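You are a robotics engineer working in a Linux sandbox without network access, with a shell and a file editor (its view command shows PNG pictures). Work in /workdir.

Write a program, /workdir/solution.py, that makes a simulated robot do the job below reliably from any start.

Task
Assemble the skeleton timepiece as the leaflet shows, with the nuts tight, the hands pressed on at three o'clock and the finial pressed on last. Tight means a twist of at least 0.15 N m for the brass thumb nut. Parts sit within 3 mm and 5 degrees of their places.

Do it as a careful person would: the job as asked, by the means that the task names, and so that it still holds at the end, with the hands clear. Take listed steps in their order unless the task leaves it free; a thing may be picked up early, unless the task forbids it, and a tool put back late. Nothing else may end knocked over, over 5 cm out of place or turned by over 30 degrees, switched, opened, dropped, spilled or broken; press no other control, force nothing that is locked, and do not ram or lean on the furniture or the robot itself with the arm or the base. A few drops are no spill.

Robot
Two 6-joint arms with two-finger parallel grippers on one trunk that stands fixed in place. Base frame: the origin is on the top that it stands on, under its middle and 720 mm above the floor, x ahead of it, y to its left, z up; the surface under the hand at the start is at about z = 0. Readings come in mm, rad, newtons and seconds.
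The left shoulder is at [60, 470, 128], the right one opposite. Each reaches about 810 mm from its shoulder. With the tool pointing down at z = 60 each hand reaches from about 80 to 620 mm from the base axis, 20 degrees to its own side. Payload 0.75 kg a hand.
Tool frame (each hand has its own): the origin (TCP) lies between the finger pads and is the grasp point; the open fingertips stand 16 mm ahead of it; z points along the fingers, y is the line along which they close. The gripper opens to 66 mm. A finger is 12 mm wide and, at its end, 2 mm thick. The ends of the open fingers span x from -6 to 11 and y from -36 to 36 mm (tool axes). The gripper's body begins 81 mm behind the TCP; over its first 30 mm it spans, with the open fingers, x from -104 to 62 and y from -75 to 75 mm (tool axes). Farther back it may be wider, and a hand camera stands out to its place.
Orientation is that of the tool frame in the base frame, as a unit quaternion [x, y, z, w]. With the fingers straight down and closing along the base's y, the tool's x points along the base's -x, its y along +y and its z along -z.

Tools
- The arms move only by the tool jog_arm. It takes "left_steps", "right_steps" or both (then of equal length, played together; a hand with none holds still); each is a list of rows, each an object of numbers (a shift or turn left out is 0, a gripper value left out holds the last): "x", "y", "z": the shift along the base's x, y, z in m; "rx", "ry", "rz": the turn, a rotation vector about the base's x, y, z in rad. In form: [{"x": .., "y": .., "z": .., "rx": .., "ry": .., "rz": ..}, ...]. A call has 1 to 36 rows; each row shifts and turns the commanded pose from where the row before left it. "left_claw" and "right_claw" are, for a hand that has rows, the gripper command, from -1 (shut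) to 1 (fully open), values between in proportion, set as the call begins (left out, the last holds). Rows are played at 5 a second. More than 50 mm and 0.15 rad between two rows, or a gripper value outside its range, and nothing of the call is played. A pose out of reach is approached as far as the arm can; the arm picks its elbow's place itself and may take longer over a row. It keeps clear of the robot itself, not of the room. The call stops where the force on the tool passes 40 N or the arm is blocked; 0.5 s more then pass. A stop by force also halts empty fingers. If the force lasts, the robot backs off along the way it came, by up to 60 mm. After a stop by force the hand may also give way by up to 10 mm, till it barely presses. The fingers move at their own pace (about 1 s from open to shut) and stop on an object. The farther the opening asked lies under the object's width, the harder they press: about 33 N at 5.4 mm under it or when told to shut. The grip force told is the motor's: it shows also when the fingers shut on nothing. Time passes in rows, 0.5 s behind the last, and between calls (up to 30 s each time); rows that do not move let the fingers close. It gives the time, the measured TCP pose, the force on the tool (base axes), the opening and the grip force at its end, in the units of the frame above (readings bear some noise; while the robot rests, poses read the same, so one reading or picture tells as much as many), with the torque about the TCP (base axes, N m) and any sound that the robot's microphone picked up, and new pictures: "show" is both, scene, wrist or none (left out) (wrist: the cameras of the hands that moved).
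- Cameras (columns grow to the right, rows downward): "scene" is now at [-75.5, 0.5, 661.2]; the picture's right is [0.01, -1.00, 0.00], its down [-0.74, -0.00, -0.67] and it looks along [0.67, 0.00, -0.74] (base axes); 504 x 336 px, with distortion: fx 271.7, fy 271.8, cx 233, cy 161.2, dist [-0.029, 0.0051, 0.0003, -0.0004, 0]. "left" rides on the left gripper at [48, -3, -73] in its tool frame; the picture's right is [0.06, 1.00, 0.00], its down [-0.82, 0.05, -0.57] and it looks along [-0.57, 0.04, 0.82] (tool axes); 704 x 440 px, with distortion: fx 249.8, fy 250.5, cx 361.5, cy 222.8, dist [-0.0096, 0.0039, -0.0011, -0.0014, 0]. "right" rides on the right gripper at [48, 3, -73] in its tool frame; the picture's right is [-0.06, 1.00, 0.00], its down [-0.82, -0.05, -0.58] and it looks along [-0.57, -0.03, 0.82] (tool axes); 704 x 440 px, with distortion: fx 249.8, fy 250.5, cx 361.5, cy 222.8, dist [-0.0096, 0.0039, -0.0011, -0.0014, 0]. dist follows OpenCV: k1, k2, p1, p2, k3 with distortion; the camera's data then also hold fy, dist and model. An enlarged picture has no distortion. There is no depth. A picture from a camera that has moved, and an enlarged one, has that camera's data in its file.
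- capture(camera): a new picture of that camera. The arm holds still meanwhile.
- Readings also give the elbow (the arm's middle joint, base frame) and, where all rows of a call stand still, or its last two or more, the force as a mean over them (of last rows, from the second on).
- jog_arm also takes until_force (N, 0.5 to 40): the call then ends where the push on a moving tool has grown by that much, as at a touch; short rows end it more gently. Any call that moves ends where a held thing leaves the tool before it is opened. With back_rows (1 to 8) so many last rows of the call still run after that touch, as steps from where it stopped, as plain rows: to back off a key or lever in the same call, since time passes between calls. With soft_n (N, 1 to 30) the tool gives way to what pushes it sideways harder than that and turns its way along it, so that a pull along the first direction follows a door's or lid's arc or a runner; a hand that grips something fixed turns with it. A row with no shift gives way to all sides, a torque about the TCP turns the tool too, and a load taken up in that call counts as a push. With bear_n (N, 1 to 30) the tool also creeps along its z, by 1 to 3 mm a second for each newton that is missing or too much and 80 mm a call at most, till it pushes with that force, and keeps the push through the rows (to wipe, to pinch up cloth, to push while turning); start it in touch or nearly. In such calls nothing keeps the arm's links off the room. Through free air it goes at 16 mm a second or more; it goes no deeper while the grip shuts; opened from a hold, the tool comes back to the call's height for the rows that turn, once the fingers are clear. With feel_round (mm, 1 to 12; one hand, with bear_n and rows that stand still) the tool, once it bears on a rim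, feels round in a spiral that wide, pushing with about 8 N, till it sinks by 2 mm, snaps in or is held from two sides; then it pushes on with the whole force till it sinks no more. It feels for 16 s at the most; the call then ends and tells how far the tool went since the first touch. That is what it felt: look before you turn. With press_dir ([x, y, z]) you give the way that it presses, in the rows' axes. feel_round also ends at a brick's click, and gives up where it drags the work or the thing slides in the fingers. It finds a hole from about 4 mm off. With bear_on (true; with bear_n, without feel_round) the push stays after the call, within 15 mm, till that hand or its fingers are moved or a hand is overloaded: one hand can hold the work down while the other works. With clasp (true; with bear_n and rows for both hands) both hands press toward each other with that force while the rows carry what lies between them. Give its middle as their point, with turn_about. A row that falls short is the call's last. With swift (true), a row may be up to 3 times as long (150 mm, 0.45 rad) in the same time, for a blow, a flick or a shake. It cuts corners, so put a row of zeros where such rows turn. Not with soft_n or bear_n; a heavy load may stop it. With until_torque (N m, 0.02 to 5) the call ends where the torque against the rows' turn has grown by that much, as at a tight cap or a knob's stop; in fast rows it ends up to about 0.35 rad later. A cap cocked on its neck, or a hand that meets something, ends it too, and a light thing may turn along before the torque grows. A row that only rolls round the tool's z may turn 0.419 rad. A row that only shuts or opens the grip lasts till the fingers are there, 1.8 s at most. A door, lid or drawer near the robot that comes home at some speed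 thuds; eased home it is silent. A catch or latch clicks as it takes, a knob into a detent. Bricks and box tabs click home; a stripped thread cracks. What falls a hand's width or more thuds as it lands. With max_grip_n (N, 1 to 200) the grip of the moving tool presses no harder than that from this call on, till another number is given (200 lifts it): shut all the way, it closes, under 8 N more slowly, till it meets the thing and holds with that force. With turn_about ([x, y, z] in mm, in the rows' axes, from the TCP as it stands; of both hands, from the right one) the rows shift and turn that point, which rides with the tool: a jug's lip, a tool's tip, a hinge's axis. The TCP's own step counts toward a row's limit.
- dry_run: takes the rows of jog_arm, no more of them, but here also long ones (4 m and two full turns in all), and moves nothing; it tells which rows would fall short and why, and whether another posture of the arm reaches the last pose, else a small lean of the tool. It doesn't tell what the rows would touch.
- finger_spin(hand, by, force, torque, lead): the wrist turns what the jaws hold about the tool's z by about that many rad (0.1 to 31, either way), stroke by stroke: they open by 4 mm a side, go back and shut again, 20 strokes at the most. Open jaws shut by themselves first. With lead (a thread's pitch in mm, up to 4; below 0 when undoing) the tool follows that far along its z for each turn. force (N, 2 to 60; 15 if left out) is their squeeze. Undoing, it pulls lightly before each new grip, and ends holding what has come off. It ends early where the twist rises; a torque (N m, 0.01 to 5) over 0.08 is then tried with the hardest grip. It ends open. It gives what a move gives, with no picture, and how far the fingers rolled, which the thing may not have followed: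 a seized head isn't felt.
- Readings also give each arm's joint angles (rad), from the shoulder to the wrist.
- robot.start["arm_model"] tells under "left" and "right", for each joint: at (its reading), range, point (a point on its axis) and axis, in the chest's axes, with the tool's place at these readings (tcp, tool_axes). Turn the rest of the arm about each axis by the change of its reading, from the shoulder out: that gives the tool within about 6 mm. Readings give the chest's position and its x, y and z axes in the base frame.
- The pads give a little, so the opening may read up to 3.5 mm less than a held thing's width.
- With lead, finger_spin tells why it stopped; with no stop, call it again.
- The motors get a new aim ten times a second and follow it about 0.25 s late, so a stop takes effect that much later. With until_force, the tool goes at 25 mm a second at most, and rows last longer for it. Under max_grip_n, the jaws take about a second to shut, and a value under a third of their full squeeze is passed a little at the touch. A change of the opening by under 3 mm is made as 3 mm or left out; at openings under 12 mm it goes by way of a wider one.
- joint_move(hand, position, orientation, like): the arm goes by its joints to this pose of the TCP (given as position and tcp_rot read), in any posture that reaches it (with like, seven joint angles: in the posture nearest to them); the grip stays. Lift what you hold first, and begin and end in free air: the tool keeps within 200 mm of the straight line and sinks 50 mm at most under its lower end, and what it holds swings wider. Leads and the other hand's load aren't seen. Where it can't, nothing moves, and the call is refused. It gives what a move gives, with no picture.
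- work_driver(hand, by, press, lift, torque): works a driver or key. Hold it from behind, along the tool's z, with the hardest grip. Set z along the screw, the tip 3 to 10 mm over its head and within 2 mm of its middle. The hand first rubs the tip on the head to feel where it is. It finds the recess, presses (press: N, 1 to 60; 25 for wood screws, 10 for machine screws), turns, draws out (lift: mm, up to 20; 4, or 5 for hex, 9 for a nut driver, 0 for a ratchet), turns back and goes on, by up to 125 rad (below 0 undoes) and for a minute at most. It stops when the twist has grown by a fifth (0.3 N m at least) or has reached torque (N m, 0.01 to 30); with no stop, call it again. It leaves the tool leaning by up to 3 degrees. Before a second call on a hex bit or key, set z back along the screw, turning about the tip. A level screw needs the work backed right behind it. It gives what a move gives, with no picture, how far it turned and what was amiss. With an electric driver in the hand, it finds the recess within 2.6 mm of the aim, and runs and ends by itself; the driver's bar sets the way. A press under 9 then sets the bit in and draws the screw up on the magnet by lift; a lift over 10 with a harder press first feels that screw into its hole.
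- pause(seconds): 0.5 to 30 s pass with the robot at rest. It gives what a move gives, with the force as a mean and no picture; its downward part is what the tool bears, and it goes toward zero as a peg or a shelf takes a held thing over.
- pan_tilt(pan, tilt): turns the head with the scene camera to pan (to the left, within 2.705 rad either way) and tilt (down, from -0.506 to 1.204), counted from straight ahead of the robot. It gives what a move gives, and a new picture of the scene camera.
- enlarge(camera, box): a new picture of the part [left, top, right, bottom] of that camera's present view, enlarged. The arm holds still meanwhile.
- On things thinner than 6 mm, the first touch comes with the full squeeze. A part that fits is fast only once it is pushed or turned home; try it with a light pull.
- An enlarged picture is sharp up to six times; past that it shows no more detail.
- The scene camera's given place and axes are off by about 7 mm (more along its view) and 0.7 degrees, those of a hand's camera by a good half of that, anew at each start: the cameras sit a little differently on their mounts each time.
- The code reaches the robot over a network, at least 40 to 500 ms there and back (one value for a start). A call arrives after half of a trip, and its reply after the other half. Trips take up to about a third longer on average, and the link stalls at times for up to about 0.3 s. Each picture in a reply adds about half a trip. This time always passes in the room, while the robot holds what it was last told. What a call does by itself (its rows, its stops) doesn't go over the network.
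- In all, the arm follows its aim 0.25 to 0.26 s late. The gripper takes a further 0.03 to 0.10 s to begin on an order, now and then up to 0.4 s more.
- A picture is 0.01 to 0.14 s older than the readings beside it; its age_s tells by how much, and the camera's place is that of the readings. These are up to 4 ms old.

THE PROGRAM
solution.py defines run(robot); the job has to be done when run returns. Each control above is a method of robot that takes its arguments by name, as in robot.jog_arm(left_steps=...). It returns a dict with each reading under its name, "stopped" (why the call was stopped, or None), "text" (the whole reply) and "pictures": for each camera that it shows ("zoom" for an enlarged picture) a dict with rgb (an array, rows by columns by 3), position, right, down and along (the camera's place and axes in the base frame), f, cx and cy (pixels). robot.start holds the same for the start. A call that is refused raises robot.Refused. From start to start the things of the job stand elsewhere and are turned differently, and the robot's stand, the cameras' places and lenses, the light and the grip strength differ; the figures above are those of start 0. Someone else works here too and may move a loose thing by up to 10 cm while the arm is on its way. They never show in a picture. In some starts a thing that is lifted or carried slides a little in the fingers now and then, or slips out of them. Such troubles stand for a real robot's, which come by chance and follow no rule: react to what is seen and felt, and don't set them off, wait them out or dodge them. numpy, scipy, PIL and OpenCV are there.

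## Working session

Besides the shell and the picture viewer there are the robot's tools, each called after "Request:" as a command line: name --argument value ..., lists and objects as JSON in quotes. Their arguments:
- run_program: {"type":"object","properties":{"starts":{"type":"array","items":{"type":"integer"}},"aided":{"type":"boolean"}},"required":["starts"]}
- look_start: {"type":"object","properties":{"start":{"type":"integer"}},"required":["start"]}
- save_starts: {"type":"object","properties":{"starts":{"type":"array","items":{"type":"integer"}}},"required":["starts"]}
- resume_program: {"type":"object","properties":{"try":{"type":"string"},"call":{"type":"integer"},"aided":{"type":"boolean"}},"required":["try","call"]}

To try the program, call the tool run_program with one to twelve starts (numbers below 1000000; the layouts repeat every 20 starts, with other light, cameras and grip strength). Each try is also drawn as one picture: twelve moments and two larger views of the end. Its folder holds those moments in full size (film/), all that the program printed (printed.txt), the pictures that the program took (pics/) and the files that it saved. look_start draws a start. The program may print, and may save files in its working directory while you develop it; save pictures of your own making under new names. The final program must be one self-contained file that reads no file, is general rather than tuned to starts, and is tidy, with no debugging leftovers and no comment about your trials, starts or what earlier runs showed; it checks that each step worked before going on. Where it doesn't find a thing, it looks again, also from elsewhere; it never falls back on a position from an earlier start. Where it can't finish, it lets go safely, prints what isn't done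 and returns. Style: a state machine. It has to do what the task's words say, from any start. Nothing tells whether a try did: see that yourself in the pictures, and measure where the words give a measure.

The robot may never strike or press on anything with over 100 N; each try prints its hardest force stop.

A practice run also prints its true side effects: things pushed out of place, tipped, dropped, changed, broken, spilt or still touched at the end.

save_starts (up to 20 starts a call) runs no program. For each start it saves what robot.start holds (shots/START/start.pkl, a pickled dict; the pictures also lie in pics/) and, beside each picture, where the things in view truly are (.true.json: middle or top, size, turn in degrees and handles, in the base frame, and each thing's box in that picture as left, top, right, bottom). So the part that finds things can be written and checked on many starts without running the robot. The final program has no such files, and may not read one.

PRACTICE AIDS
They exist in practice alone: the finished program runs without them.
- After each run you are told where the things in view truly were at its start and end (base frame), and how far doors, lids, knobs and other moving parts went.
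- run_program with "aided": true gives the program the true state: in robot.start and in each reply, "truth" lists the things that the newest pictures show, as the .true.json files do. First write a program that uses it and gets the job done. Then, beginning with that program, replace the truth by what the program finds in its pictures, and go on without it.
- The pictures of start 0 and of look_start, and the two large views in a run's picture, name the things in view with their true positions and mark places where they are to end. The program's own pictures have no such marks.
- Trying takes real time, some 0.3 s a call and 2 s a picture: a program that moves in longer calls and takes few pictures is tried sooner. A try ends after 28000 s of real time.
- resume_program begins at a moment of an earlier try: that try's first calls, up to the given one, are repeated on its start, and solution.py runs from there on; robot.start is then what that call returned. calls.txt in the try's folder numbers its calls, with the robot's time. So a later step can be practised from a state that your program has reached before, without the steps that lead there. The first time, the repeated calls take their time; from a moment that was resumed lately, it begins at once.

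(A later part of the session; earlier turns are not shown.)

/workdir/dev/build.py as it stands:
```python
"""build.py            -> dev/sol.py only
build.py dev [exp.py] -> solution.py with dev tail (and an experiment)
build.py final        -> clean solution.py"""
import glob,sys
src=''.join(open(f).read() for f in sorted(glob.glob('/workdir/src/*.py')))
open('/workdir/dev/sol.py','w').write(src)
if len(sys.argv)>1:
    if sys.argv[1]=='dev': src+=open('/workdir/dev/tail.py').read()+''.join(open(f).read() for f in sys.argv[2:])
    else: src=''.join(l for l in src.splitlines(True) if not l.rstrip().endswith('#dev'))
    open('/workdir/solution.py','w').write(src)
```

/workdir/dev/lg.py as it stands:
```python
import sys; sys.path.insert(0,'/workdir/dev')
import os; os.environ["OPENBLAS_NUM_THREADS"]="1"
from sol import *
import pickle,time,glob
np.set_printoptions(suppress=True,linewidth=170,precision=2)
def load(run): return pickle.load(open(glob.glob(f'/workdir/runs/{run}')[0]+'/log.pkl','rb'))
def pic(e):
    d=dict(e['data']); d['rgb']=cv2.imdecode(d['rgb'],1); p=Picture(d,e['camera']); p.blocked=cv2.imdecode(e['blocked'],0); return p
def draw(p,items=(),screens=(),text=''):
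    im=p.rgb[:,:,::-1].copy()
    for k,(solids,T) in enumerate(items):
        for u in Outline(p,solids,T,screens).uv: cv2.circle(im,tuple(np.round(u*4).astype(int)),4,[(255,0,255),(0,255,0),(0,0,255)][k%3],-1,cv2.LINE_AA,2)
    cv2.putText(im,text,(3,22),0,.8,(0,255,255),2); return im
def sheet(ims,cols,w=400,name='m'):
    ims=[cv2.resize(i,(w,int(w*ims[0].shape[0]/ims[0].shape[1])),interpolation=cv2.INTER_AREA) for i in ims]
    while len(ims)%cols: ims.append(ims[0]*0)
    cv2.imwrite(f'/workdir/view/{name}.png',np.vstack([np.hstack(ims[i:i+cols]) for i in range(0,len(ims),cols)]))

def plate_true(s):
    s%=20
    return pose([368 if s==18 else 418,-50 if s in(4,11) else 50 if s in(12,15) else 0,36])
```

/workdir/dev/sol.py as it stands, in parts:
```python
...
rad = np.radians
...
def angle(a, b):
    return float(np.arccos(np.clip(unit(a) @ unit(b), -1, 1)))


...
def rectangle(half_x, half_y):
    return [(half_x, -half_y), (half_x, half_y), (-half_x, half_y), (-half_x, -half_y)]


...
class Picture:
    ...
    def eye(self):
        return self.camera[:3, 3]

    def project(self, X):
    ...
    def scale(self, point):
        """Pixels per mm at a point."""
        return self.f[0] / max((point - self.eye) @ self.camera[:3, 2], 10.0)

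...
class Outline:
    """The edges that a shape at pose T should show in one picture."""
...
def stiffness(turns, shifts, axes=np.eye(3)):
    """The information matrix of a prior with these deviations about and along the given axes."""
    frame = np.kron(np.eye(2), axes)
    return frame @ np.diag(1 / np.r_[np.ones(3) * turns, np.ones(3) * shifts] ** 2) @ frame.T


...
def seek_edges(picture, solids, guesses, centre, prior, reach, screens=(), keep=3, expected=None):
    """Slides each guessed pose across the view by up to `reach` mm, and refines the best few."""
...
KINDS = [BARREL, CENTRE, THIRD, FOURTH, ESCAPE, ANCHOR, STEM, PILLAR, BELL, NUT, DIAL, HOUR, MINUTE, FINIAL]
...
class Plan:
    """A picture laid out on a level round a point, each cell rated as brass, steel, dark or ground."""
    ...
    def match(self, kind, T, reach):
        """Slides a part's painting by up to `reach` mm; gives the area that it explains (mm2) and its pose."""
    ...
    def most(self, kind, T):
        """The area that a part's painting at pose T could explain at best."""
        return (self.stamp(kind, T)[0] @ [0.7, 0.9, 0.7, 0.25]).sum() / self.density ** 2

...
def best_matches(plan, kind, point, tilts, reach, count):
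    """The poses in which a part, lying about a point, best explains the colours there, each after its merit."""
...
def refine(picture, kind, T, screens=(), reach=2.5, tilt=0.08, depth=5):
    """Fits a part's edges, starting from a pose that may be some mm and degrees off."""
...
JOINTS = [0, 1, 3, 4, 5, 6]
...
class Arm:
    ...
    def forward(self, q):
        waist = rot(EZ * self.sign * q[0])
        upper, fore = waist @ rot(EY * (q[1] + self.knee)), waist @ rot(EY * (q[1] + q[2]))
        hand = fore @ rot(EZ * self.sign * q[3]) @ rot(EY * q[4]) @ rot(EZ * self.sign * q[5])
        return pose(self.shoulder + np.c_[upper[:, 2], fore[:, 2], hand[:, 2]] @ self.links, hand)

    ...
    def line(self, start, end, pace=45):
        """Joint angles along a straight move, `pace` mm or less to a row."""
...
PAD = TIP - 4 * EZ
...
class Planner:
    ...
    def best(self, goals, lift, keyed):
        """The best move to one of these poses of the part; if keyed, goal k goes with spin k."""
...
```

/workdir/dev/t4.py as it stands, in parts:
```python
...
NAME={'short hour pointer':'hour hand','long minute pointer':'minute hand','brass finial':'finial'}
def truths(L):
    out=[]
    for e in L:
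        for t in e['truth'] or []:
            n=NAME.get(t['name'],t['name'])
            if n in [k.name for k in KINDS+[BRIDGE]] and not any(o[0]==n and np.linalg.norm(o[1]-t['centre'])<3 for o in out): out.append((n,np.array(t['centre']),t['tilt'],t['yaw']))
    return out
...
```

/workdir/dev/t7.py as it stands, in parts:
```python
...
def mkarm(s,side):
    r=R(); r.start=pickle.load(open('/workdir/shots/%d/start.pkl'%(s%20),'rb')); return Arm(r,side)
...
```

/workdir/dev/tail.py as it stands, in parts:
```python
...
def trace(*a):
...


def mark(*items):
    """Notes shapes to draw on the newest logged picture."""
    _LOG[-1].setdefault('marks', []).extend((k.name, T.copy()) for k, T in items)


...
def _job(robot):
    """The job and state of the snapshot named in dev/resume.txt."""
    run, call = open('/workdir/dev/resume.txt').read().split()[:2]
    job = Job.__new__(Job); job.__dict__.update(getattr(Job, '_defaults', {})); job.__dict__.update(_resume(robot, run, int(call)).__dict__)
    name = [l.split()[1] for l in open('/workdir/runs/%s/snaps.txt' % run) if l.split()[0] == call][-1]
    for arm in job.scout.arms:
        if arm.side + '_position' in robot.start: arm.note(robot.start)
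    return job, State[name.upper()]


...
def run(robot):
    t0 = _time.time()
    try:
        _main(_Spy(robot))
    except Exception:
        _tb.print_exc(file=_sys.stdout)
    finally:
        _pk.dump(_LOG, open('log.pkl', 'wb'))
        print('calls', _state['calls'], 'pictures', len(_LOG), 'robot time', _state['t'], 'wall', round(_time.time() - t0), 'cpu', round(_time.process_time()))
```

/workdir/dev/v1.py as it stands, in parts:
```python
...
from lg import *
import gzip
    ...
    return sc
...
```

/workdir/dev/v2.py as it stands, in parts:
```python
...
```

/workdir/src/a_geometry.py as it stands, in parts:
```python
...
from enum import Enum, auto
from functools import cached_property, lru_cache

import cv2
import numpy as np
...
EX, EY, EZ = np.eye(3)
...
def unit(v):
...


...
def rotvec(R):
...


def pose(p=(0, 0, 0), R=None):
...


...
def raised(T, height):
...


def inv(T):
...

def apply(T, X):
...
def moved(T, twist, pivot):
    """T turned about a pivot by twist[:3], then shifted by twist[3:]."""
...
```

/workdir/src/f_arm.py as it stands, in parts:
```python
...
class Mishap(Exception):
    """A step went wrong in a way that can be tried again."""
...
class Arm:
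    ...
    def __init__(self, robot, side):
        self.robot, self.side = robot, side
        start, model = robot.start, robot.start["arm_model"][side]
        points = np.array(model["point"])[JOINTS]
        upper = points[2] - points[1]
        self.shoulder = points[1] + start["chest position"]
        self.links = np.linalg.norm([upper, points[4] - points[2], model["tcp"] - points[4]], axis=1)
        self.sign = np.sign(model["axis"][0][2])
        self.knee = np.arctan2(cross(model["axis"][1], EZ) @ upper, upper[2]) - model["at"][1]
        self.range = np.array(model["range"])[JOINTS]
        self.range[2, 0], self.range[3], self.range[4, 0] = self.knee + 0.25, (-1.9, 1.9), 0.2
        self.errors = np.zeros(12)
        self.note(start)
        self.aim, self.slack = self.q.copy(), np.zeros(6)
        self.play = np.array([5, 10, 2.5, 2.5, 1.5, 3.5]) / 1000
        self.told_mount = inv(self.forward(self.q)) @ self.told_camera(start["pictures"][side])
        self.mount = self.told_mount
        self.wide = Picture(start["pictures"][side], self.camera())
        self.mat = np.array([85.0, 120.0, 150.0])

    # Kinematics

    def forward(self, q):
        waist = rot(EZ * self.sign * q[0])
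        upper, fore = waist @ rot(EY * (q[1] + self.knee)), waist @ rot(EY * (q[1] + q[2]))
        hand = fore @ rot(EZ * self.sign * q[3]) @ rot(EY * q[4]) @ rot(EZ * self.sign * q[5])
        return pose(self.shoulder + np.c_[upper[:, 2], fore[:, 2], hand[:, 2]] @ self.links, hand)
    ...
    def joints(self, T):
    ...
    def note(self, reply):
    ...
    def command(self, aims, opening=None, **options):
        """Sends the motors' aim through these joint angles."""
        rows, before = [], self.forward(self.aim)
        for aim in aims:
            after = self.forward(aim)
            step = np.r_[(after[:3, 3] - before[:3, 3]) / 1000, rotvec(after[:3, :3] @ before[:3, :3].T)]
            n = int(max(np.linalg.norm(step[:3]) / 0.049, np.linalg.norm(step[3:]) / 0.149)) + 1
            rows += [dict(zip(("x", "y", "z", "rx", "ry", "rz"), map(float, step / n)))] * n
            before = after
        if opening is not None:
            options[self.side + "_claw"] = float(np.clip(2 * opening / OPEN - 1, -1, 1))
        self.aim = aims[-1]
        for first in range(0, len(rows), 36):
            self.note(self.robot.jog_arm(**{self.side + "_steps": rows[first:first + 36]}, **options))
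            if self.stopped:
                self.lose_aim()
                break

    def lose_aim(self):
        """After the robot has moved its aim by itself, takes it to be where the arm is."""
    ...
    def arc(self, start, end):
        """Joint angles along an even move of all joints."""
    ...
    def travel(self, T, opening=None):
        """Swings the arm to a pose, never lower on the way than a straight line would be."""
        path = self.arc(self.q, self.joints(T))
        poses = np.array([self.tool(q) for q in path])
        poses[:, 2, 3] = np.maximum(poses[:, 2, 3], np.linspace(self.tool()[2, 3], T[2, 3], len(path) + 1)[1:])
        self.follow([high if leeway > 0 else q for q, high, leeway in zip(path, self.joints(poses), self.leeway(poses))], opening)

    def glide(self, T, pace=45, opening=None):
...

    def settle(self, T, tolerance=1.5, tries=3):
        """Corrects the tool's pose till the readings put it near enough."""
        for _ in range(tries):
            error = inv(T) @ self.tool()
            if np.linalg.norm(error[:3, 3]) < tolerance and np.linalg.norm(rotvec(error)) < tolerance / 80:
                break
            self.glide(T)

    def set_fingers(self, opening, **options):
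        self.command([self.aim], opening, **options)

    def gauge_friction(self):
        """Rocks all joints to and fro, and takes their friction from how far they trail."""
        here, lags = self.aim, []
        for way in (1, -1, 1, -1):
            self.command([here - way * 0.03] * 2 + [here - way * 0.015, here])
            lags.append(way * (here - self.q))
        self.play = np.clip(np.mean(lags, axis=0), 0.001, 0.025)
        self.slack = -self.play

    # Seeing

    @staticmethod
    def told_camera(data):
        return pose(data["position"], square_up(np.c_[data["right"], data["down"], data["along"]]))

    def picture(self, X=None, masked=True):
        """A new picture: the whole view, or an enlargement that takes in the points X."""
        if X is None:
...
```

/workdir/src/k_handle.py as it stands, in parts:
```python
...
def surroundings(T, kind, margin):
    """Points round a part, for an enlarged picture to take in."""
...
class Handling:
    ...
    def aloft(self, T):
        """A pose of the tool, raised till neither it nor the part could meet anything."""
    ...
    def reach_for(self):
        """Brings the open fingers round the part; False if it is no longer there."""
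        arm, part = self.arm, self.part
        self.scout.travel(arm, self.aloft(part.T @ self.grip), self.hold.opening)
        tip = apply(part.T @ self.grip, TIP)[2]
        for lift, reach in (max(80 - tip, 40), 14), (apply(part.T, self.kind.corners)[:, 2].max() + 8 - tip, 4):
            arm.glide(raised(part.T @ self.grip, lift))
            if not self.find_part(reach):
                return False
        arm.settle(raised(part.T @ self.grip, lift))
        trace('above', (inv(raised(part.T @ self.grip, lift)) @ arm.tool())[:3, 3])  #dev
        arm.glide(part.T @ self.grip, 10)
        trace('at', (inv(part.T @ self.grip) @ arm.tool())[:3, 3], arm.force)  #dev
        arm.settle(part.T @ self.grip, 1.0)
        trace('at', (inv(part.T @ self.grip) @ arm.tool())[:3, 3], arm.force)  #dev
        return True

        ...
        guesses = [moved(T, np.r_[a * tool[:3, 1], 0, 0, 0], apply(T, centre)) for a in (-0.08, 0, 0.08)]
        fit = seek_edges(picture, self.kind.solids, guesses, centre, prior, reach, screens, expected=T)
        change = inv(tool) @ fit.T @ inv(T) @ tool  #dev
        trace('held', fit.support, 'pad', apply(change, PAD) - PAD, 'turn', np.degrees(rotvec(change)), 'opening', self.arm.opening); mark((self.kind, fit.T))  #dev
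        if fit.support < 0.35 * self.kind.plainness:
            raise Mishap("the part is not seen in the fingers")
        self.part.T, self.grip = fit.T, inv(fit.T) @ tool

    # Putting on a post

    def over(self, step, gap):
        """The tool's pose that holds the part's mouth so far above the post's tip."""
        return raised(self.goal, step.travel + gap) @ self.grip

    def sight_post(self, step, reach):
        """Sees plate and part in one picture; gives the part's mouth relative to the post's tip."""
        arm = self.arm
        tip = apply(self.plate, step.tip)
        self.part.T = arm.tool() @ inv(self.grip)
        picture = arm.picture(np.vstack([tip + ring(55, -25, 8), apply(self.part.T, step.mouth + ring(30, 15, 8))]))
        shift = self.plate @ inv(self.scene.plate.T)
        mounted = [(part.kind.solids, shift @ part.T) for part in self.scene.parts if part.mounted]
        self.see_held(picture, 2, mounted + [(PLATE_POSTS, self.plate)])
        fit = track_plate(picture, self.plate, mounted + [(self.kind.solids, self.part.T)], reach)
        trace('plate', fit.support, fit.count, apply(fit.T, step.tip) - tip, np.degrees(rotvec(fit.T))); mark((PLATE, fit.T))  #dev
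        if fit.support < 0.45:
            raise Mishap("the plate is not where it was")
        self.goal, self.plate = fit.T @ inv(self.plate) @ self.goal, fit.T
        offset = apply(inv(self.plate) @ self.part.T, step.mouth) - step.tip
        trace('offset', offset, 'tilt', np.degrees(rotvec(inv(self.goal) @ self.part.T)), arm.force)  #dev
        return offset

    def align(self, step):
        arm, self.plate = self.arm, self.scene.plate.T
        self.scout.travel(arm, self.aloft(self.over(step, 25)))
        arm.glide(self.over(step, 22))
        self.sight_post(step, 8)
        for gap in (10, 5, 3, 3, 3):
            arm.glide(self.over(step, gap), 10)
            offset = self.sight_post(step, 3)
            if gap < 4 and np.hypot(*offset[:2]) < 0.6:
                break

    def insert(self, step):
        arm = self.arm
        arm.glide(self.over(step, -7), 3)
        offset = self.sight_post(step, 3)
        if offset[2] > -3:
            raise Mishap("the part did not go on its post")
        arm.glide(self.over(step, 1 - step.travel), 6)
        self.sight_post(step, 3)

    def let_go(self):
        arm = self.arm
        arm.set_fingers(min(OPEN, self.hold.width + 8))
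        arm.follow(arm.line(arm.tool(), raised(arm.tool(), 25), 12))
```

View /workdir/view/m.png

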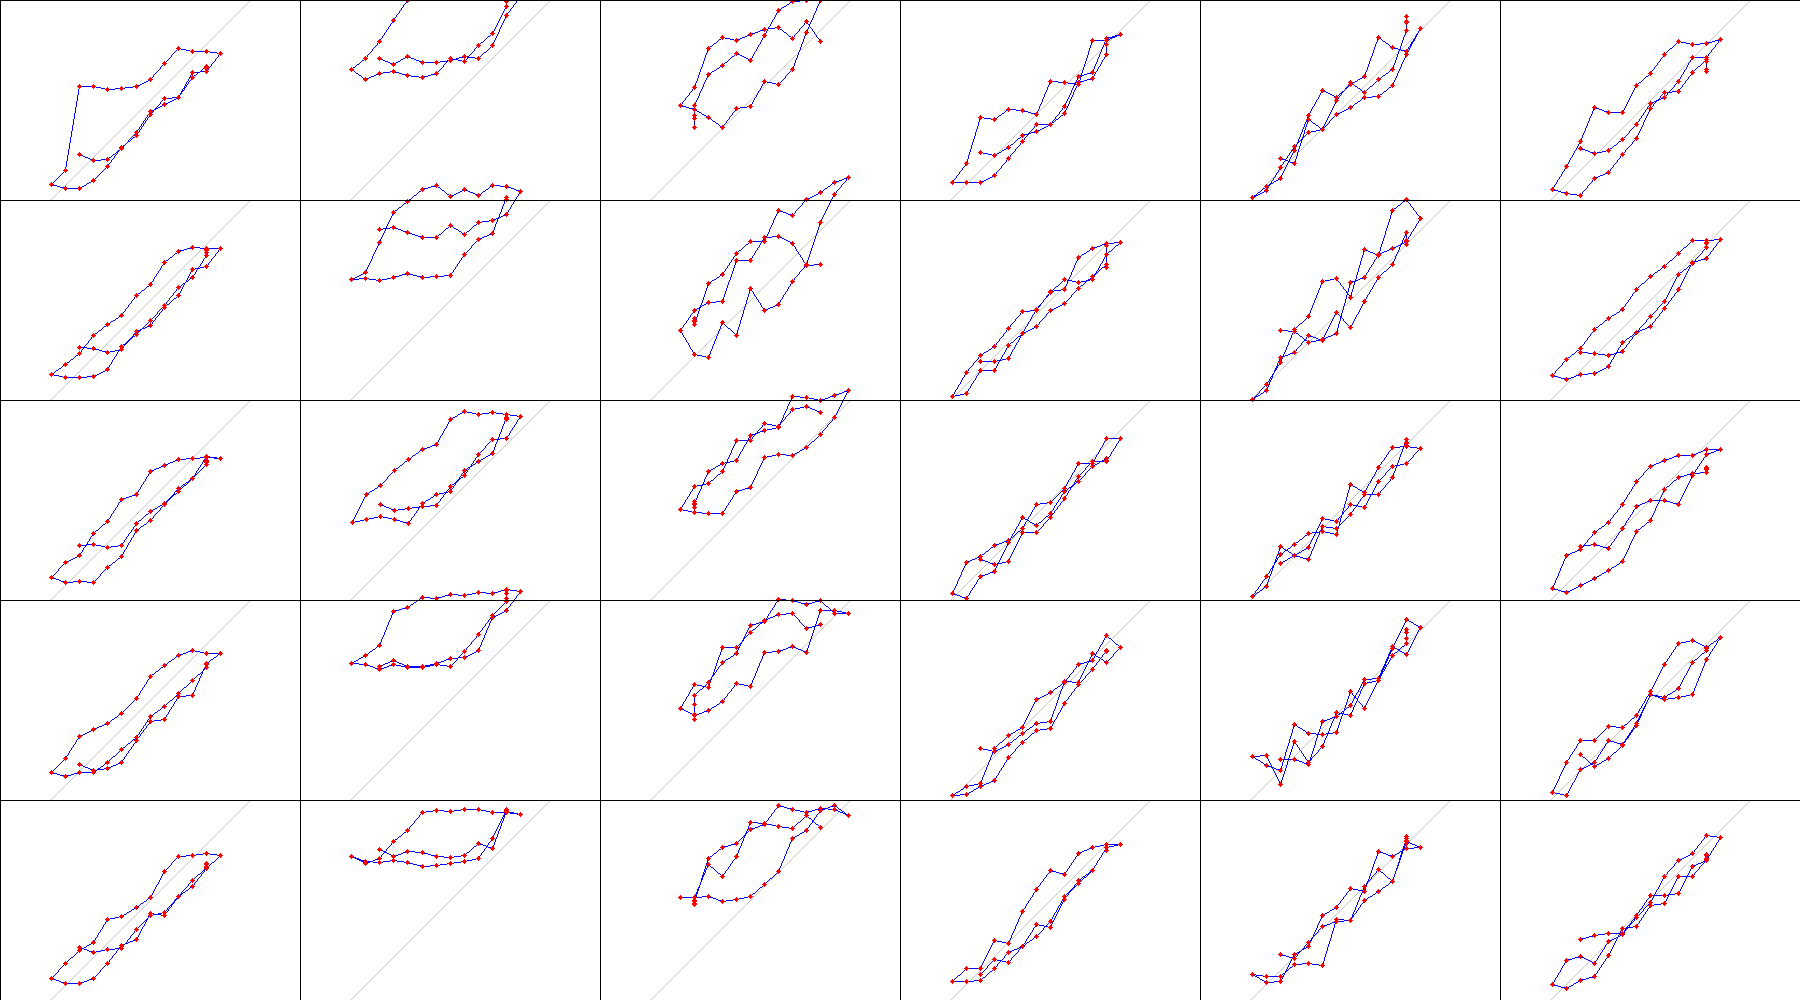

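```bash
cd /workdir/dev && python - <<'EOF'
from lg import *
from t7 import mkarm
D=pickle.load(open('/workdir/runs/016_start3/fric.pkl','rb'))
n=len(D)//5
im=np.full((5*200,6*300,3),255,np.uint8)
for b in range(5):
    R=D[b*n:(b+1)*n]; aim=np.array([r[2] for r in R]); q=np.array([r[3] for r in R]); jq=np.array([r[4] for r in R])[:,JOINTS]
    a=mkarm(3,R[0][0])
    if b in (0,3):
      for i in range(n-6,n): print(round(R[i][6],1),((aim[i]-jq[i])*1000).round(1),((aim[i]-q[i])*1000).round(1),a.forward(q[i])[:3,3],a.forward(jq[i])[:3,3])
    print('pos diff',np.std([(a.forward(q[i])-a.forward(jq[i]))[:3,3] for i in range(n)],0),np.mean([(a.forward(q[i])-a.forward(jq[i]))[:3,3] for i in range(n)],0))
    for j in range(6):
        x=(aim[:,j]-aim[5,j])*1000; y=(jq[:,j]-jq[:,j].mean())*1000
        P=np.c_[j*300+150+x*3.5,b*200+100-y*3.5].astype(np.int32)
        cv2.line(im,(j*300+50,b*200+200),(j*300+250,b*200),(200,200,200)); cv2.polylines(im,[P],False,(255,0,0))
        for p in P: cv2.circle(im,tuple(p),2,(0,0,255),-1)
        cv2.rectangle(im,(j*300,b*200),(j*300+300,b*200+200),(0,0,0))
cv2.imwrite('/workdir/view/m.png',im)
EOF
```

```text
217.2 [  7.7  -8.2 -17.9   3.    2.7   6.1] [  7.2  -7.6 -17.8   2.9   2.2   5.6] [385.6  29.9 147.1] [385.89  30.   146.75]
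218.0 [  6.7  -7.2 -18.9   5.    1.7   5.1] [  5.6  -7.  -19.2   5.8   3.2   4.1] [382.9  28.  146. ] [383.15  28.45 145.95]
218.9 [  6.7 -12.2 -11.9   0.   -6.3   7.1] [  6.6 -10.7 -14.5   3.   -4.    4.4] [380.2  26.6 144.3] [379.83  26.27 144.23]
220.3 [  6.7 -12.2 -10.9   0.   -6.3   7.1] [  6.9 -12.3 -11.6   0.3  -6.2   4.9] [380.   26.3 144.3] [379.94  26.12 144.54]
221.6 [  6.7 -12.2 -10.9   0.   -6.3   7.1] [  6.6 -12.7 -10.8   0.2  -6.5   7.3] [379.9  26.1 144.3] [379.94  26.12 144.54]
223.0 [  6.7 -14.2 -10.9   0.   -6.3   5.1] [  7.  -14.   -8.1   0.1  -7.8   7.7] [380.2  26.  144.4] [379.95  26.09 143.45]
pos diff [0.26 0.27 0.49] [ 0.09  0.08 -0.04]
pos diff [0.27 0.23 0.39] [-0.09  0.03 -0.1 ]
pos diff [0.28 0.24 0.22] [ 0.1   0.03 -0.09]
330.1 [  6.7 -10.3 -18.1   4.6   2.2   3.1] [  6.2 -10.8 -18.8   3.5   2.4   4.6] [452.5 -46.4 137.4] [452.95 -46.66 137.94]
331.0 [  6.7 -12.3 -16.1   3.6  -2.8   4.1] [  6.3 -12.1 -17.    3.4  -0.7   1.2] [450.2 -44.5 136. ] [450.26 -44.85 136.04]
331.9 [  7.7 -13.3 -15.1   1.6  -3.8   3.1] [  6.6 -12.1 -17.4   1.8  -0.1   1.9] [447.9 -42.3 134.7] [448.19 -42.88 134.58]
333.2 [  5.7 -13.3 -13.1   0.6  -3.8   3.1] [  6.  -13.1 -14.8   2.   -1.6   1.3] [447.8 -41.9 134.9] [447.46 -41.68 135.27]
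334.6 [  5.7 -15.3 -12.1   0.6  -3.8   3.1] [  5.8 -14.5 -11.9   2.   -3.3   1.2] [447.9 -41.6 135.1] [447.6  -41.52 134.47]
336.0 [  5.7 -15.3 -12.1   0.6  -3.8   3.1] [  5.5 -15.1 -10.3   2.   -4.1   1. ] [447.9 -41.4 135.2] [447.6  -41.52 134.47]
pos diff [0.26 0.27 0.33] [0.05 0.09 0.04]
pos diff [0.29 0.28 0.36] [ 0.03  0.19 -0.28]
```

View /workdir/view/m.png

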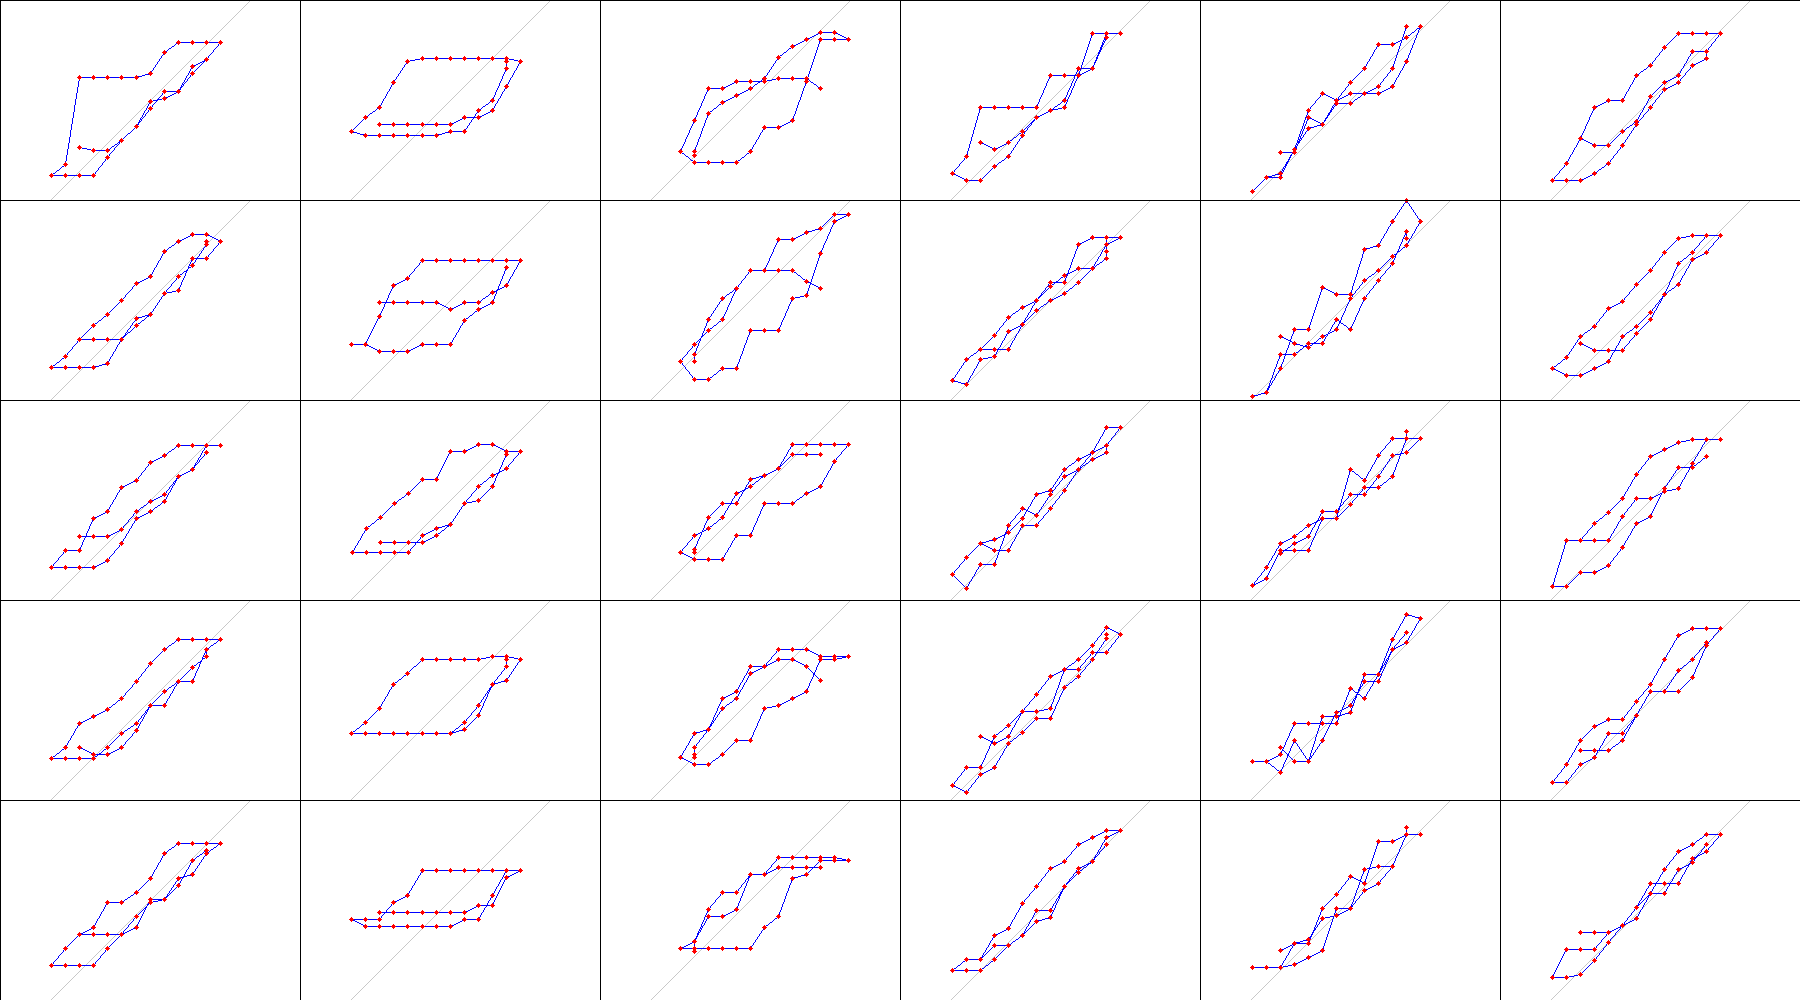

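```bash
cd /workdir
python - <<'EOF'
s=open('/workdir/src/f_arm.py').read()
s=s.replace('''        self.aim, self.slack = self.q.copy(), np.zeros(6)
        self.play = np.array([5, 10, 2.5, 2.5, 1.5, 3.5]) / 1000
''','''        self.lose_aim()
        self.friction = np.array([6, 13, 8, 3, 2, 4]) / 1000
''')
s=s.replace('''        self.aim, self.slack = self.q.copy(), np.zeros(6)

    def follow(self, path, opening=None, **options):
        """Moves the joints through a path. A joint that turns back is first led across its friction."""
        aims, aim, q = [], self.aim, self.q
        for goal in path:
            step = goal - q
            step[(np.abs(step) < 0.001) & (step * self.slack <= 0)] = 0
            slack = np.where(step == 0, self.slack, np.sign(step) * self.play)
            aim, q, self.slack = aim + step + slack - self.slack, q + step, slack
            aims.append(aim)
        self.command(aims, opening, **options)
''','''        self.aim, self.due, self.sure, self.way = self.q.copy(), self.q.copy(), False, np.zeros(6)

    def fix_aim(self):
        """In free air, sets the motors' aim to a known pose."""
        T = self.forward(self.aim)
        self.note(self.robot.joint_move(hand=self.side, position=T[:3, 3].tolist(), like=np.insert(self.aim, 2, 0).tolist(),
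                                        orientation=Rotation.from_matrix(T[:3, :3]).as_quat().tolist()))
        self.due, self.sure, self.way = self.q.copy(), True, np.zeros(6)

    def play(self, q):
        """How far each joint trails its aim; the shoulder's friction grows with its load."""
        wrist = self.forward(q) @ pose(-self.links[2] * EZ)
        return self.friction * [1, 0.42 + np.hypot(*(wrist[:3, 3] - self.shoulder)[:2]) / 900, 1, 1, 1, 1]

    def follow(self, path, opening=None, touching=False, **options):
        """Moves the joints through a path. A joint that turns back is first led across its friction.

        The path begins where the joints are or, when `touching` something, where they would be without it.
        """
        aims, aim, q = [], self.aim, self.due if touching else self.q
        for goal in path:
            step = goal - q
            step[(np.abs(step) < 0.0007) & (step * self.way <= 0)] = 0
            way = np.where(step == 0, self.way, np.sign(step))
            aim, q, self.way = aim + step + (way - self.way) * self.play(goal), q + step, way
            aims.append(aim)
        self.due = q
        self.command(aims, opening, **options)
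''')
s=s.replace('''        path = self.arc(self.q, self.joints(T))
''','''        if not self.sure:
            self.fix_aim()
        path = self.arc(self.q, self.joints(T))
''')
old=s[s.index("    def settle(self"):s.index("    def set_fingers")]
s=s.replace(old,'''    def steer(self, T, point, pace=8, touching=False):
        """A short move that brings one point of the tool exactly to where pose T has it.

        Turning a joint back is inexact, so joints are left still where the others can make up for them.
        """
        def error(q):
            tool = self.tool(q)
            return np.r_[apply(tool, point) - apply(T, point), rotvec(tool @ inv(T))] / [0.2, 0.2, 0.7, 0.006, 0.006, 0.012]

        start, goal = self.due if touching else self.q, self.joints(T)
        J = np.stack([error(goal + 1e-4 * e) / 1e-4 for e in np.eye(6)], 1)
        leverage, plans = (J ** 2).sum(0), []
        for still in product((False, True), repeat=6):
            still, miss = np.array(still), start - goal
            miss[~still] = np.linalg.lstsq(J[:, ~still], -J[:, still] @ miss[still], rcond=None)[0]
            doubt = np.where(still, 0, np.where((goal + miss - start) * self.way > 0, 0.0005, 0.001 + 0.12 * self.friction))
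            plans.append((((J @ miss) ** 2).sum() + leverage @ doubt ** 2, goal + miss))
        end = min(plans, key=lambda plan: plan[0])[1]
        rows = int(np.linalg.norm((self.tool(start) - T)[:3, 3]) / pace) + 2
        self.follow(list(np.linspace(start, end, rows)[1:]) + [end], touching=touching)

''')
old=s[s.index("        here, lags = self.aim, []"):s.index("    # Seeing")]
s=s.replace(old,'''        here, lags = self.aim, []
        for way in (1, -1, 1, -1):
            self.command([here - way * 0.035] * 2 + [here - way * 0.02, here - way * 0.01, here, here])
            lags.append(way * (here - self.q))
        self.friction = 0.75 * np.clip(np.mean(lags, axis=0) * self.friction / self.play(here), 0.001, 0.025) + 0.25 * self.friction
        self.way = -np.ones(6)
        trace('friction', self.friction * 1000, np.array(lags) * 1000)  #dev

''')
open('/workdir/src/f_arm.py','w').write(s)
s=open('/workdir/src/a_geometry.py').read()
s=s.replace("from functools import cached_property, lru_cache\n","from functools import cached_property, lru_cache\nfrom itertools import product\n")
open('/workdir/src/a_geometry.py','w').write(s)

s=open('/workdir/src/k_handle.py').read()
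old=s[s.index("        arm.settle(raised(part.T"):s.index("    # Putting on a post")]
s=s.replace(old,'''        for lift, tolerance in (lift - 3, 1.5), (3, 0.8), (0, 0.8):
            for _ in range(3):
                arm.steer(raised(part.T @ self.grip, lift), PAD)
                miss = apply(arm.tool(), PAD) - apply(raised(part.T @ self.grip, lift), PAD)
                trace('at', lift, miss, arm.force)  #dev
                if np.hypot(*miss[:2]) < tolerance and abs(miss[2]) < 1.2 + lift / 2:
                    break
        return True

    def take_up(self):
        arm = self.arm
        held = inv(arm.tool()) @ self.part.T
        arm.set_fingers(0)
        trace('shut', arm.opening, self.hold.width, (inv(self.part.T @ self.grip) @ arm.tool())[:3, 3], arm.force)  #dev
        if not -4.5 < arm.opening - self.hold.width < 2.5:
            raise Mishap("the fingers did not close on the part")
        self.grip = inv(pose(-EY * apply(held @ self.grip, PAD)[1]) @ held)
        arm.follow(arm.line(arm.tool(), raised(arm.tool(), 30), 12) + arm.line(raised(arm.tool(), 30), self.aloft(arm.tool())))
        self.see_held(arm.picture(surroundings(arm.tool() @ inv(self.grip), self.kind, 8)))

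    def see_held(self, picture, screens=()):
        """Finds how the part sits in the fingers."""
        tool = self.arm.tool()
        T = tool @ inv(self.grip)
        centre, pad = apply(self.grip, PAD), apply(tool, PAD)
        away = unit(pad - picture.eye)
        for spread in (1, 3):
            prior = stiffness([0.03, 0.05 * spread, 0.03], [1.5 * spread, 1, 1.5 * spread], tool[:3, :3])
            steps = np.arange(-spread, spread + 1)
            guesses = [moved(T, np.r_[0.06 * i * tool[:3, 1], 1.8 * j * away], pad) for i in steps for j in steps]
            fit = seek_edges(picture, self.kind.solids, guesses, centre, prior, 2 * spread, screens, 2 * spread, T)
            if fit.support > 0.62 * self.kind.plainness:
                break
        change = inv(tool) @ fit.T @ inv(T) @ tool  #dev
        trace('held', fit.support, 'pad', apply(change, PAD) - PAD, 'turn', np.degrees(rotvec(change)), 'opening', self.arm.opening); mark((self.kind, fit.T))  #dev
        if fit.support < 0.35 * self.kind.plainness:
            raise Mishap("the part is not seen in the fingers")
        self.part.T, self.grip = fit.T, inv(fit.T) @ tool

''')
s=s.replace("self.see_held(picture, 2, mounted","self.see_held(picture, mounted")
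old=s[s.index("        self.sight_post(step, 8)"):s.index("    def let_go")]
s=s.replace(old,'''        self.sight_post(step, 8)
        self.lower(step, 8)
        self.offset = self.sight_post(step, 3)

    def lower(self, step, gap, pace=8, touching=False):
        self.arm.steer(self.over(step, gap), apply(inv(self.grip), step.mouth), pace, touching)

    def insert(self, step):
        arm = self.arm
        for attempt in range(6):
            for gap in (3.5, 2, 1.8, 1.6, 2.5):
                if np.hypot(*self.offset[:2]) < 0.55 and 0 < self.offset[2] < 4.5 or self.offset[2] < -2:
                    break
                self.lower(step, gap)
                self.offset = self.sight_post(step, 3)
            self.lower(step, -5.5, 3)
            self.offset = self.sight_post(step, 3)
            if self.offset[2] < -3 and np.hypot(*self.offset[:2]) < 2:
                break
            self.lower(step, 4, touching=True)
            self.offset = self.sight_post(step, 3)
        else:
            raise Mishap("the part did not go on its post")
        arm.follow(arm.line(arm.tool(arm.due), self.over(step, 1 - step.travel), 6), touching=True)
        self.sight_post(step, 3)

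''')
s=s.replace("        arm.follow(arm.line(arm.tool(), raised(arm.tool(), 25), 12))","        arm.glide(raised(arm.tool(), 25), 12)")
open('/workdir/src/k_handle.py','w').write(s)
s=open('/workdir/dev/tail.py').read()
s=s.replace("        if arm.side + '_position' in robot.start: arm.note(robot.start)\n","""        if arm.side + '_position' in robot.start: arm.note(robot.start)
        if not hasattr(arm, 'way'): del arm.play; arm.lose_aim(); arm.friction = np.array([6, 13, 8, 3, 2, 4]) / 1000
""")
s=s.replace("        _tb.print_exc(file=_sys.stdout)","        print(''.join(_tb.format_exc().splitlines(True)[-7:]))")
open('/workdir/dev/tail.py','w').write(s)
EOF
python dev/build.py dev && python -c "import solution"
```

```text
(no output)
```

Request:
resume_program --try "014_start3" --call 150

```text
start 3: the program ran to its end; ended at 197 s after 12 calls; force stops 0; side effects: none; picture: runs/017_start3/film.png
truly, at the start (base frame, mm): mainspring barrel middle [521.0, 343.0, 32.0], turned 81.0 degrees; center wheel middle [361.0, 331.0, 32.0], turned -102.0 degrees; third wheel middle [440.0, 265.0, 32.0], turned -180.0 degrees; fourth wheel middle [468.0, 183.0, 32.0], turned 139.0 degrees; escape wheel middle [234.0, 163.0, 32.0], turned -163.0 degrees; pallet anchor middle [346.0, 191.0, 32.0], turned 37.0 degrees; brass pillar middle [306.0, 335.0, 33.0], turned -90.0 degrees; brass pillar middle [211.0, 112.0, 33.0], turned 12.0 degrees; bridge bar middle [281.0, 0.0, 24.0], turned -90.0 degrees; clock face middle [412.0, -378.0, 18.0], turned 155.0 degrees; bell stem middle [448.0, -209.0, 35.0], turned 77.0 degrees; steel bell middle [481.0, -270.0, 20.0], turned -90.0 degrees; brass thumb nut middle [326.0, -190.0, 17.0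], turned -90.0 degrees; brass thumb nut middle [326.0, -260.0, 17.0], turned -90.0 degrees; brass thumb nut middle [316.0, -330.0, 17.0], turned -90.0 degrees; short hour pointer middle [366.0, -209.0, 15.0], turned 63.0 degrees
truly, at the end (base frame, mm): mainspring barrel middle [396.0, 76.0, 58.0], turned 14.0 degrees; center wheel middle [360.0, 330.0, 32.0], turned -91.0 degrees; third wheel middle [440.0, 265.0, 32.0], turned -180.0 degrees; fourth wheel middle [468.0, 183.0, 32.0], turned 139.0 degrees; bridge bar middle [281.0, 0.0, 24.0], turned -90.0 degrees; clock face middle [412.0, -378.0, 18.0], turned 155.0 degrees; bell stem middle [448.0, -209.0, 35.0], turned 77.0 degrees; steel bell middle [481.0, -270.0, 20.0], turned -90.0 degrees; brass thumb nut middle [326.0, -190.0, 17.0], turned -90.0 degrees; brass thumb nut middle [326.0, -260.0, 17.0], turned -90.0 degrees; brass thumb nut middle [316.0, -330.0, 17.0], turned -90.0 degrees; long minute pointer middle [501.0, -404.0, 5.0], turned 143.0 degrees; brass finial middle [486.0, -321.0, 17.0], turned 110.0 degrees; timepiece back plate middle [418.0, 0.0, 68.0], turned -90.0 degrees; clock job board middle [366.0, 0.0, 12.0], turned -90.0 degrees; orange t-shirt middle [653.0, 110.0, 39.0], its own corners (two of the hem, then the upper outer ends) [[572.0, 115.0, 6.0], [648.0, 133.0, 5.0], [669.0, 12.0, 5.0], [592.0, 183.0, 7.0]], the middle of its top edge [743.0, 57.0, 5.0], 17% lying open
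#150 == center wheel left cost 0.35 pitch 10 h 27.67
#154 find 0.87 [362.4 332.2   9.5] [-0.2  0.5 -0.5] 0.12
#156 find 0.88 [362.2 332.3   9.5] [-0.3  0.   0. ] 0.10
#157 at 25.29 [-0.1  1.1 -0.1] [-0.3 -2.2  3.5]
#158 at 3 [0.4 0.4 1.5] [ 0.6 -1.1  2.8]
#159 at 0 [-0.7 -0.  -0.5] [-0.7 -1.8  3.1]
#160 shut 10.10 11.50 [ 1.6 -0.2  1.2] [-0.2 -1.   2.8]
   [stopped #161 jog_arm] stopped in row 6 (left hand): the held thing left the tool; the commanded pose is now the measured one
#162 held 0.11 pad [ 2.3 -0.8 -1.1] turn [-0.  -2.2  0. ] opening 0.00
    ~~~~~~~~~~~~~~~~~~~~~^^
  File "solution.py", line 1557, in take_up
    self.see_held(arm.picture(surroundings(arm.tool() @ inv(self.grip), self.kind, 8)))
    ~~~~~~~~~~~~~^^^^^^^^^^^^^^^^^^^^^^^^^^^^^^^^^^^^^^^^^^^^^^^^^^^^^^^^^^^^^^^^^^^^^^
  File "solution.py", line 1575, in see_held
    raise Mishap("the part is not seen in the fingers")
<run_path>.Mishap: the part is not seen in the fingers

calls 162 pictures 3 robot time 196.3 wall 18 cpu 3
```

```bash
cd /workdir/dev && python v2.py 017_start3 150 172 3 630; ls ../runs/017_start3/film | head -20; tail -5 ../runs/017_start3/calls.txt
```

```text
00_181s.png
01_181s.png
02_181s.png
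03_190s.png
04_190s.png
05_190s.png
06_190s.png
07_190s.png
08_190s.png
09_197s.png
10_197s.png
11_197s.png
158 191.9 s jog_arm
159 193.0 s jog_arm
160 194.1 s jog_arm
161 196.3 s jog_arm
162 196.5 s enlarge
```

View /workdir/view/m.png

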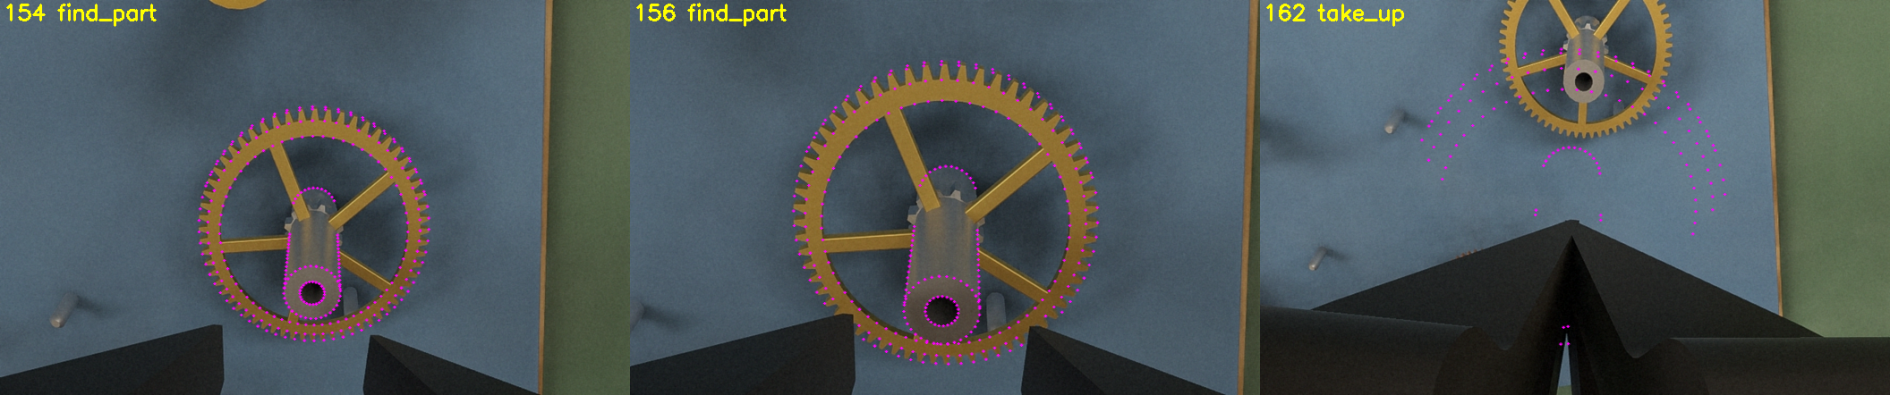

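```bash
cd /workdir/dev && cat > ds.py <<'EOF'
"""data set of close-ups: (start, entry, point, truth or None); truth from shots + logs"""
from lg import *
from t4 import truths, NAME
import os,json
def all_truth(s,L):
    T=truths(L)
    for d in glob.glob('/workdir/runs/01[23]_start%d'%s):
        T+=[t for t in truths(pickle.load(open(d+'/log.pkl','rb'))) if not any(o[0]==t[0] and np.linalg.norm(o[1]-t[1])<3 for o in T)]
    return T
def dataset(runs=('012',)):
    out=[]
    for r in runs:
        for d in sorted(glob.glob('/workdir/runs/%s_start*'%r),key=lambda d:int(d.split('start')[1])):
            s=int(d.split('start')[1]); L=pickle.load(open(d+'/log.pkl','rb')); T=[t for t in truths(L) if t[0]!='bridge bar']
            for e in L:
                if e['tag']=='examine':
                    pt=e['X'].mean(0); t=min(T,key=lambda t:np.linalg.norm((t[1]-pt)[:2]))
                    out.append((s,e,pt,t if np.linalg.norm((t[1]-pt)[:2])<26 else None))
    return out
EOF
cat > t16.py <<'EOF'
from ds import *
from multiprocessing import Pool
D=dataset(('012','013')); B={k.name:k for k in KINDS}
tl=lambda T:np.degrees(angle(T[:3,2],EZ))
def one(i):
    s,e,pt,t=D[i]
    if not t: return
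    K=B[t[0]]; p=pic(e); plan=Plan(p,e['mat'],pt,75,1.25); best=None
    for area,T in best_matches(plan,K,pt,[0] if t[2]<3 else [np.pi] if t[2]>177 else rad(np.arange(20,161,20)),min(30,10+K.radius),1 if t[2]<3 or t[2]>177 else 3):
        f=refine(p,K,T,tilt=0 if t[2]<3 else .12); a=plan.match(K,f.T,1)[0]
        if best is None or f.support>best[3]: best=(K.name,s,t[2],f.support,a/plan.most(K,f.T),tl(f.T))
    return best
if __name__=='__main__':
    with Pool(2) as P: R=[r for r in P.map(one,range(len(D)),4) if r]
    for K in KINDS:
        r=[x for x in R if x[0]==K.name]
        print('%-17s'%K.name,'sup',np.percentile([x[3] for x in r if x[2]<3],[0,25,50,100]),'like',np.percentile([x[4] for x in r if x[2]<3],[0,25,50,100]),'| tipped',[(x[2],round(x[5]),round(x[3],2),round(float(x[4]),2)) for x in r if x[2]>=3][:7])
EOF
python t16.py
```

```text
mainspring barrel sup [0.84 0.86 0.94 1.03] like [0.82 0.84 0.86 0.87] | tipped [(19, 18, 1.01, 0.84), (18, 17, 0.81, 0.82), (23, 22, 0.92, 0.87), (23, 22, 0.89, 0.87), (23, 22, 0.89, 0.81), (23, 22, 0.86, 0.81)]
center wheel      sup [0.83 0.87 0.88 0.91] like [0.53 0.55 0.59 0.61] | tipped [(40, 41, 0.86, 0.6)]
third wheel       sup [0.81 0.86 0.89 0.9 ] like [0.53 0.57 0.59 0.61] | tipped []
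fourth wheel      sup [0.8  0.84 0.88 0.9 ] like [0.55 0.58 0.59 0.63] | tipped []
escape wheel      sup [0.67 0.72 0.74 0.79] like [0.64 0.73 0.74 0.8 ] | tipped [(74, 74, 0.87, 0.7), (74, 74, 0.84, 0.69)]
pallet anchor     sup [0.73 0.82 0.85 0.88] like [0.33 0.44 0.51 0.59] | tipped []
bell stem         sup [0.77 0.82 0.84 0.91] like [0.39 0.4  0.41 0.75] | tipped []
brass pillar      sup [0.74 0.82 0.86 0.89] like [0.55 0.59 0.61 0.72] | tipped [(90, 91, 0.7, 0.79), (90, 90, 0.89, 0.68), (90, 87, 0.63, 0.56), (90, 88, 0.7, 0.58), (90, 90, 0.67, 0.68)]
steel bell        sup [0.91 0.93 0.98 1.06] like [0.87 0.93 0.94 0.95] | tipped [(17, 157, 1.34, 0.86)]
brass thumb nut   sup [0.9  0.99 1.01 1.13] like [0.69 0.71 0.75 0.78] | tipped [(180, 179, 1.09, 0.76), (90, 91, 1.18, 0.45), (59, 60, 1.19, 0.77)]
clock face        sup [0.91 0.91 0.91 0.92] like [0.88 0.88 0.89 0.9 ] | tipped [(21, 21, 0.88, 0.88), (15, 16, 0.95, 0.87), (8, 9, 0.93, 0.64), (21, 22, 0.89, 0.88), (12, 12, 0.9, 0.86), (12, 12, 0.92, 0.87), (12, 12, 0.92, 0.87)]
hour hand         sup [0.81 0.82 0.84 0.88] like [0.61 0.71 0.73 0.82] | tipped []
minute hand       sup [0.74 0.77 0.79 0.87] like [0.6  0.66 0.66 0.71] | tipped []
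finial            sup [0.61 0.68 0.69 0.75] like [0.39 0.52 0.59 0.66] | tipped [(87, 64, 0.54, 0.72)]
```

```bash
cd /workdir/dev && cat > t17.py <<'EOF'
from ds import *
D=dataset(('012','013')); ims=[]
for s,e,pt,t in D:
    if t and (t[0]=='finial' or (t[0]=='brass pillar' and t[2]>80) or (t[0]=='brass thumb nut' and t[2]>50)):
        K=[k for k in KINDS if k.name==t[0]][0]; p=pic(e); plan=Plan(p,e['mat'],pt,75,1.25)
        best=max((refine(p,K,T,tilt=0 if t[2]<3 else .12) for a,T in best_matches(plan,K,pt,[0] if t[2]<3 else [np.pi] if t[2]>177 else rad(np.arange(20,161,20)),min(30,10+K.radius),3)),key=lambda f:f.support)
        u=p.project(apply(best.T,K.centre)); n=int(K.radius*2.4*p.scale(pt)); z=380/n
        im=cv2.resize(cv2.getRectSubPix(p.rgb[:,:,::-1].copy(),(n,n),tuple(u)),(380,380),interpolation=cv2.INTER_CUBIC)
        for v in Outline(p,K.solids,best.T).uv: cv2.circle(im,tuple(np.round((v-u)*z+189.5).astype(int)),1,(255,0,255),-1)
        cv2.putText(im,'s%d %.2f'%(s,best.support),(3,22),0,.7,(0,255,255),2); ims.append(im)
sheet(ims[:15],5,380)
EOF
python t17.py
```

```text
(no output)
```

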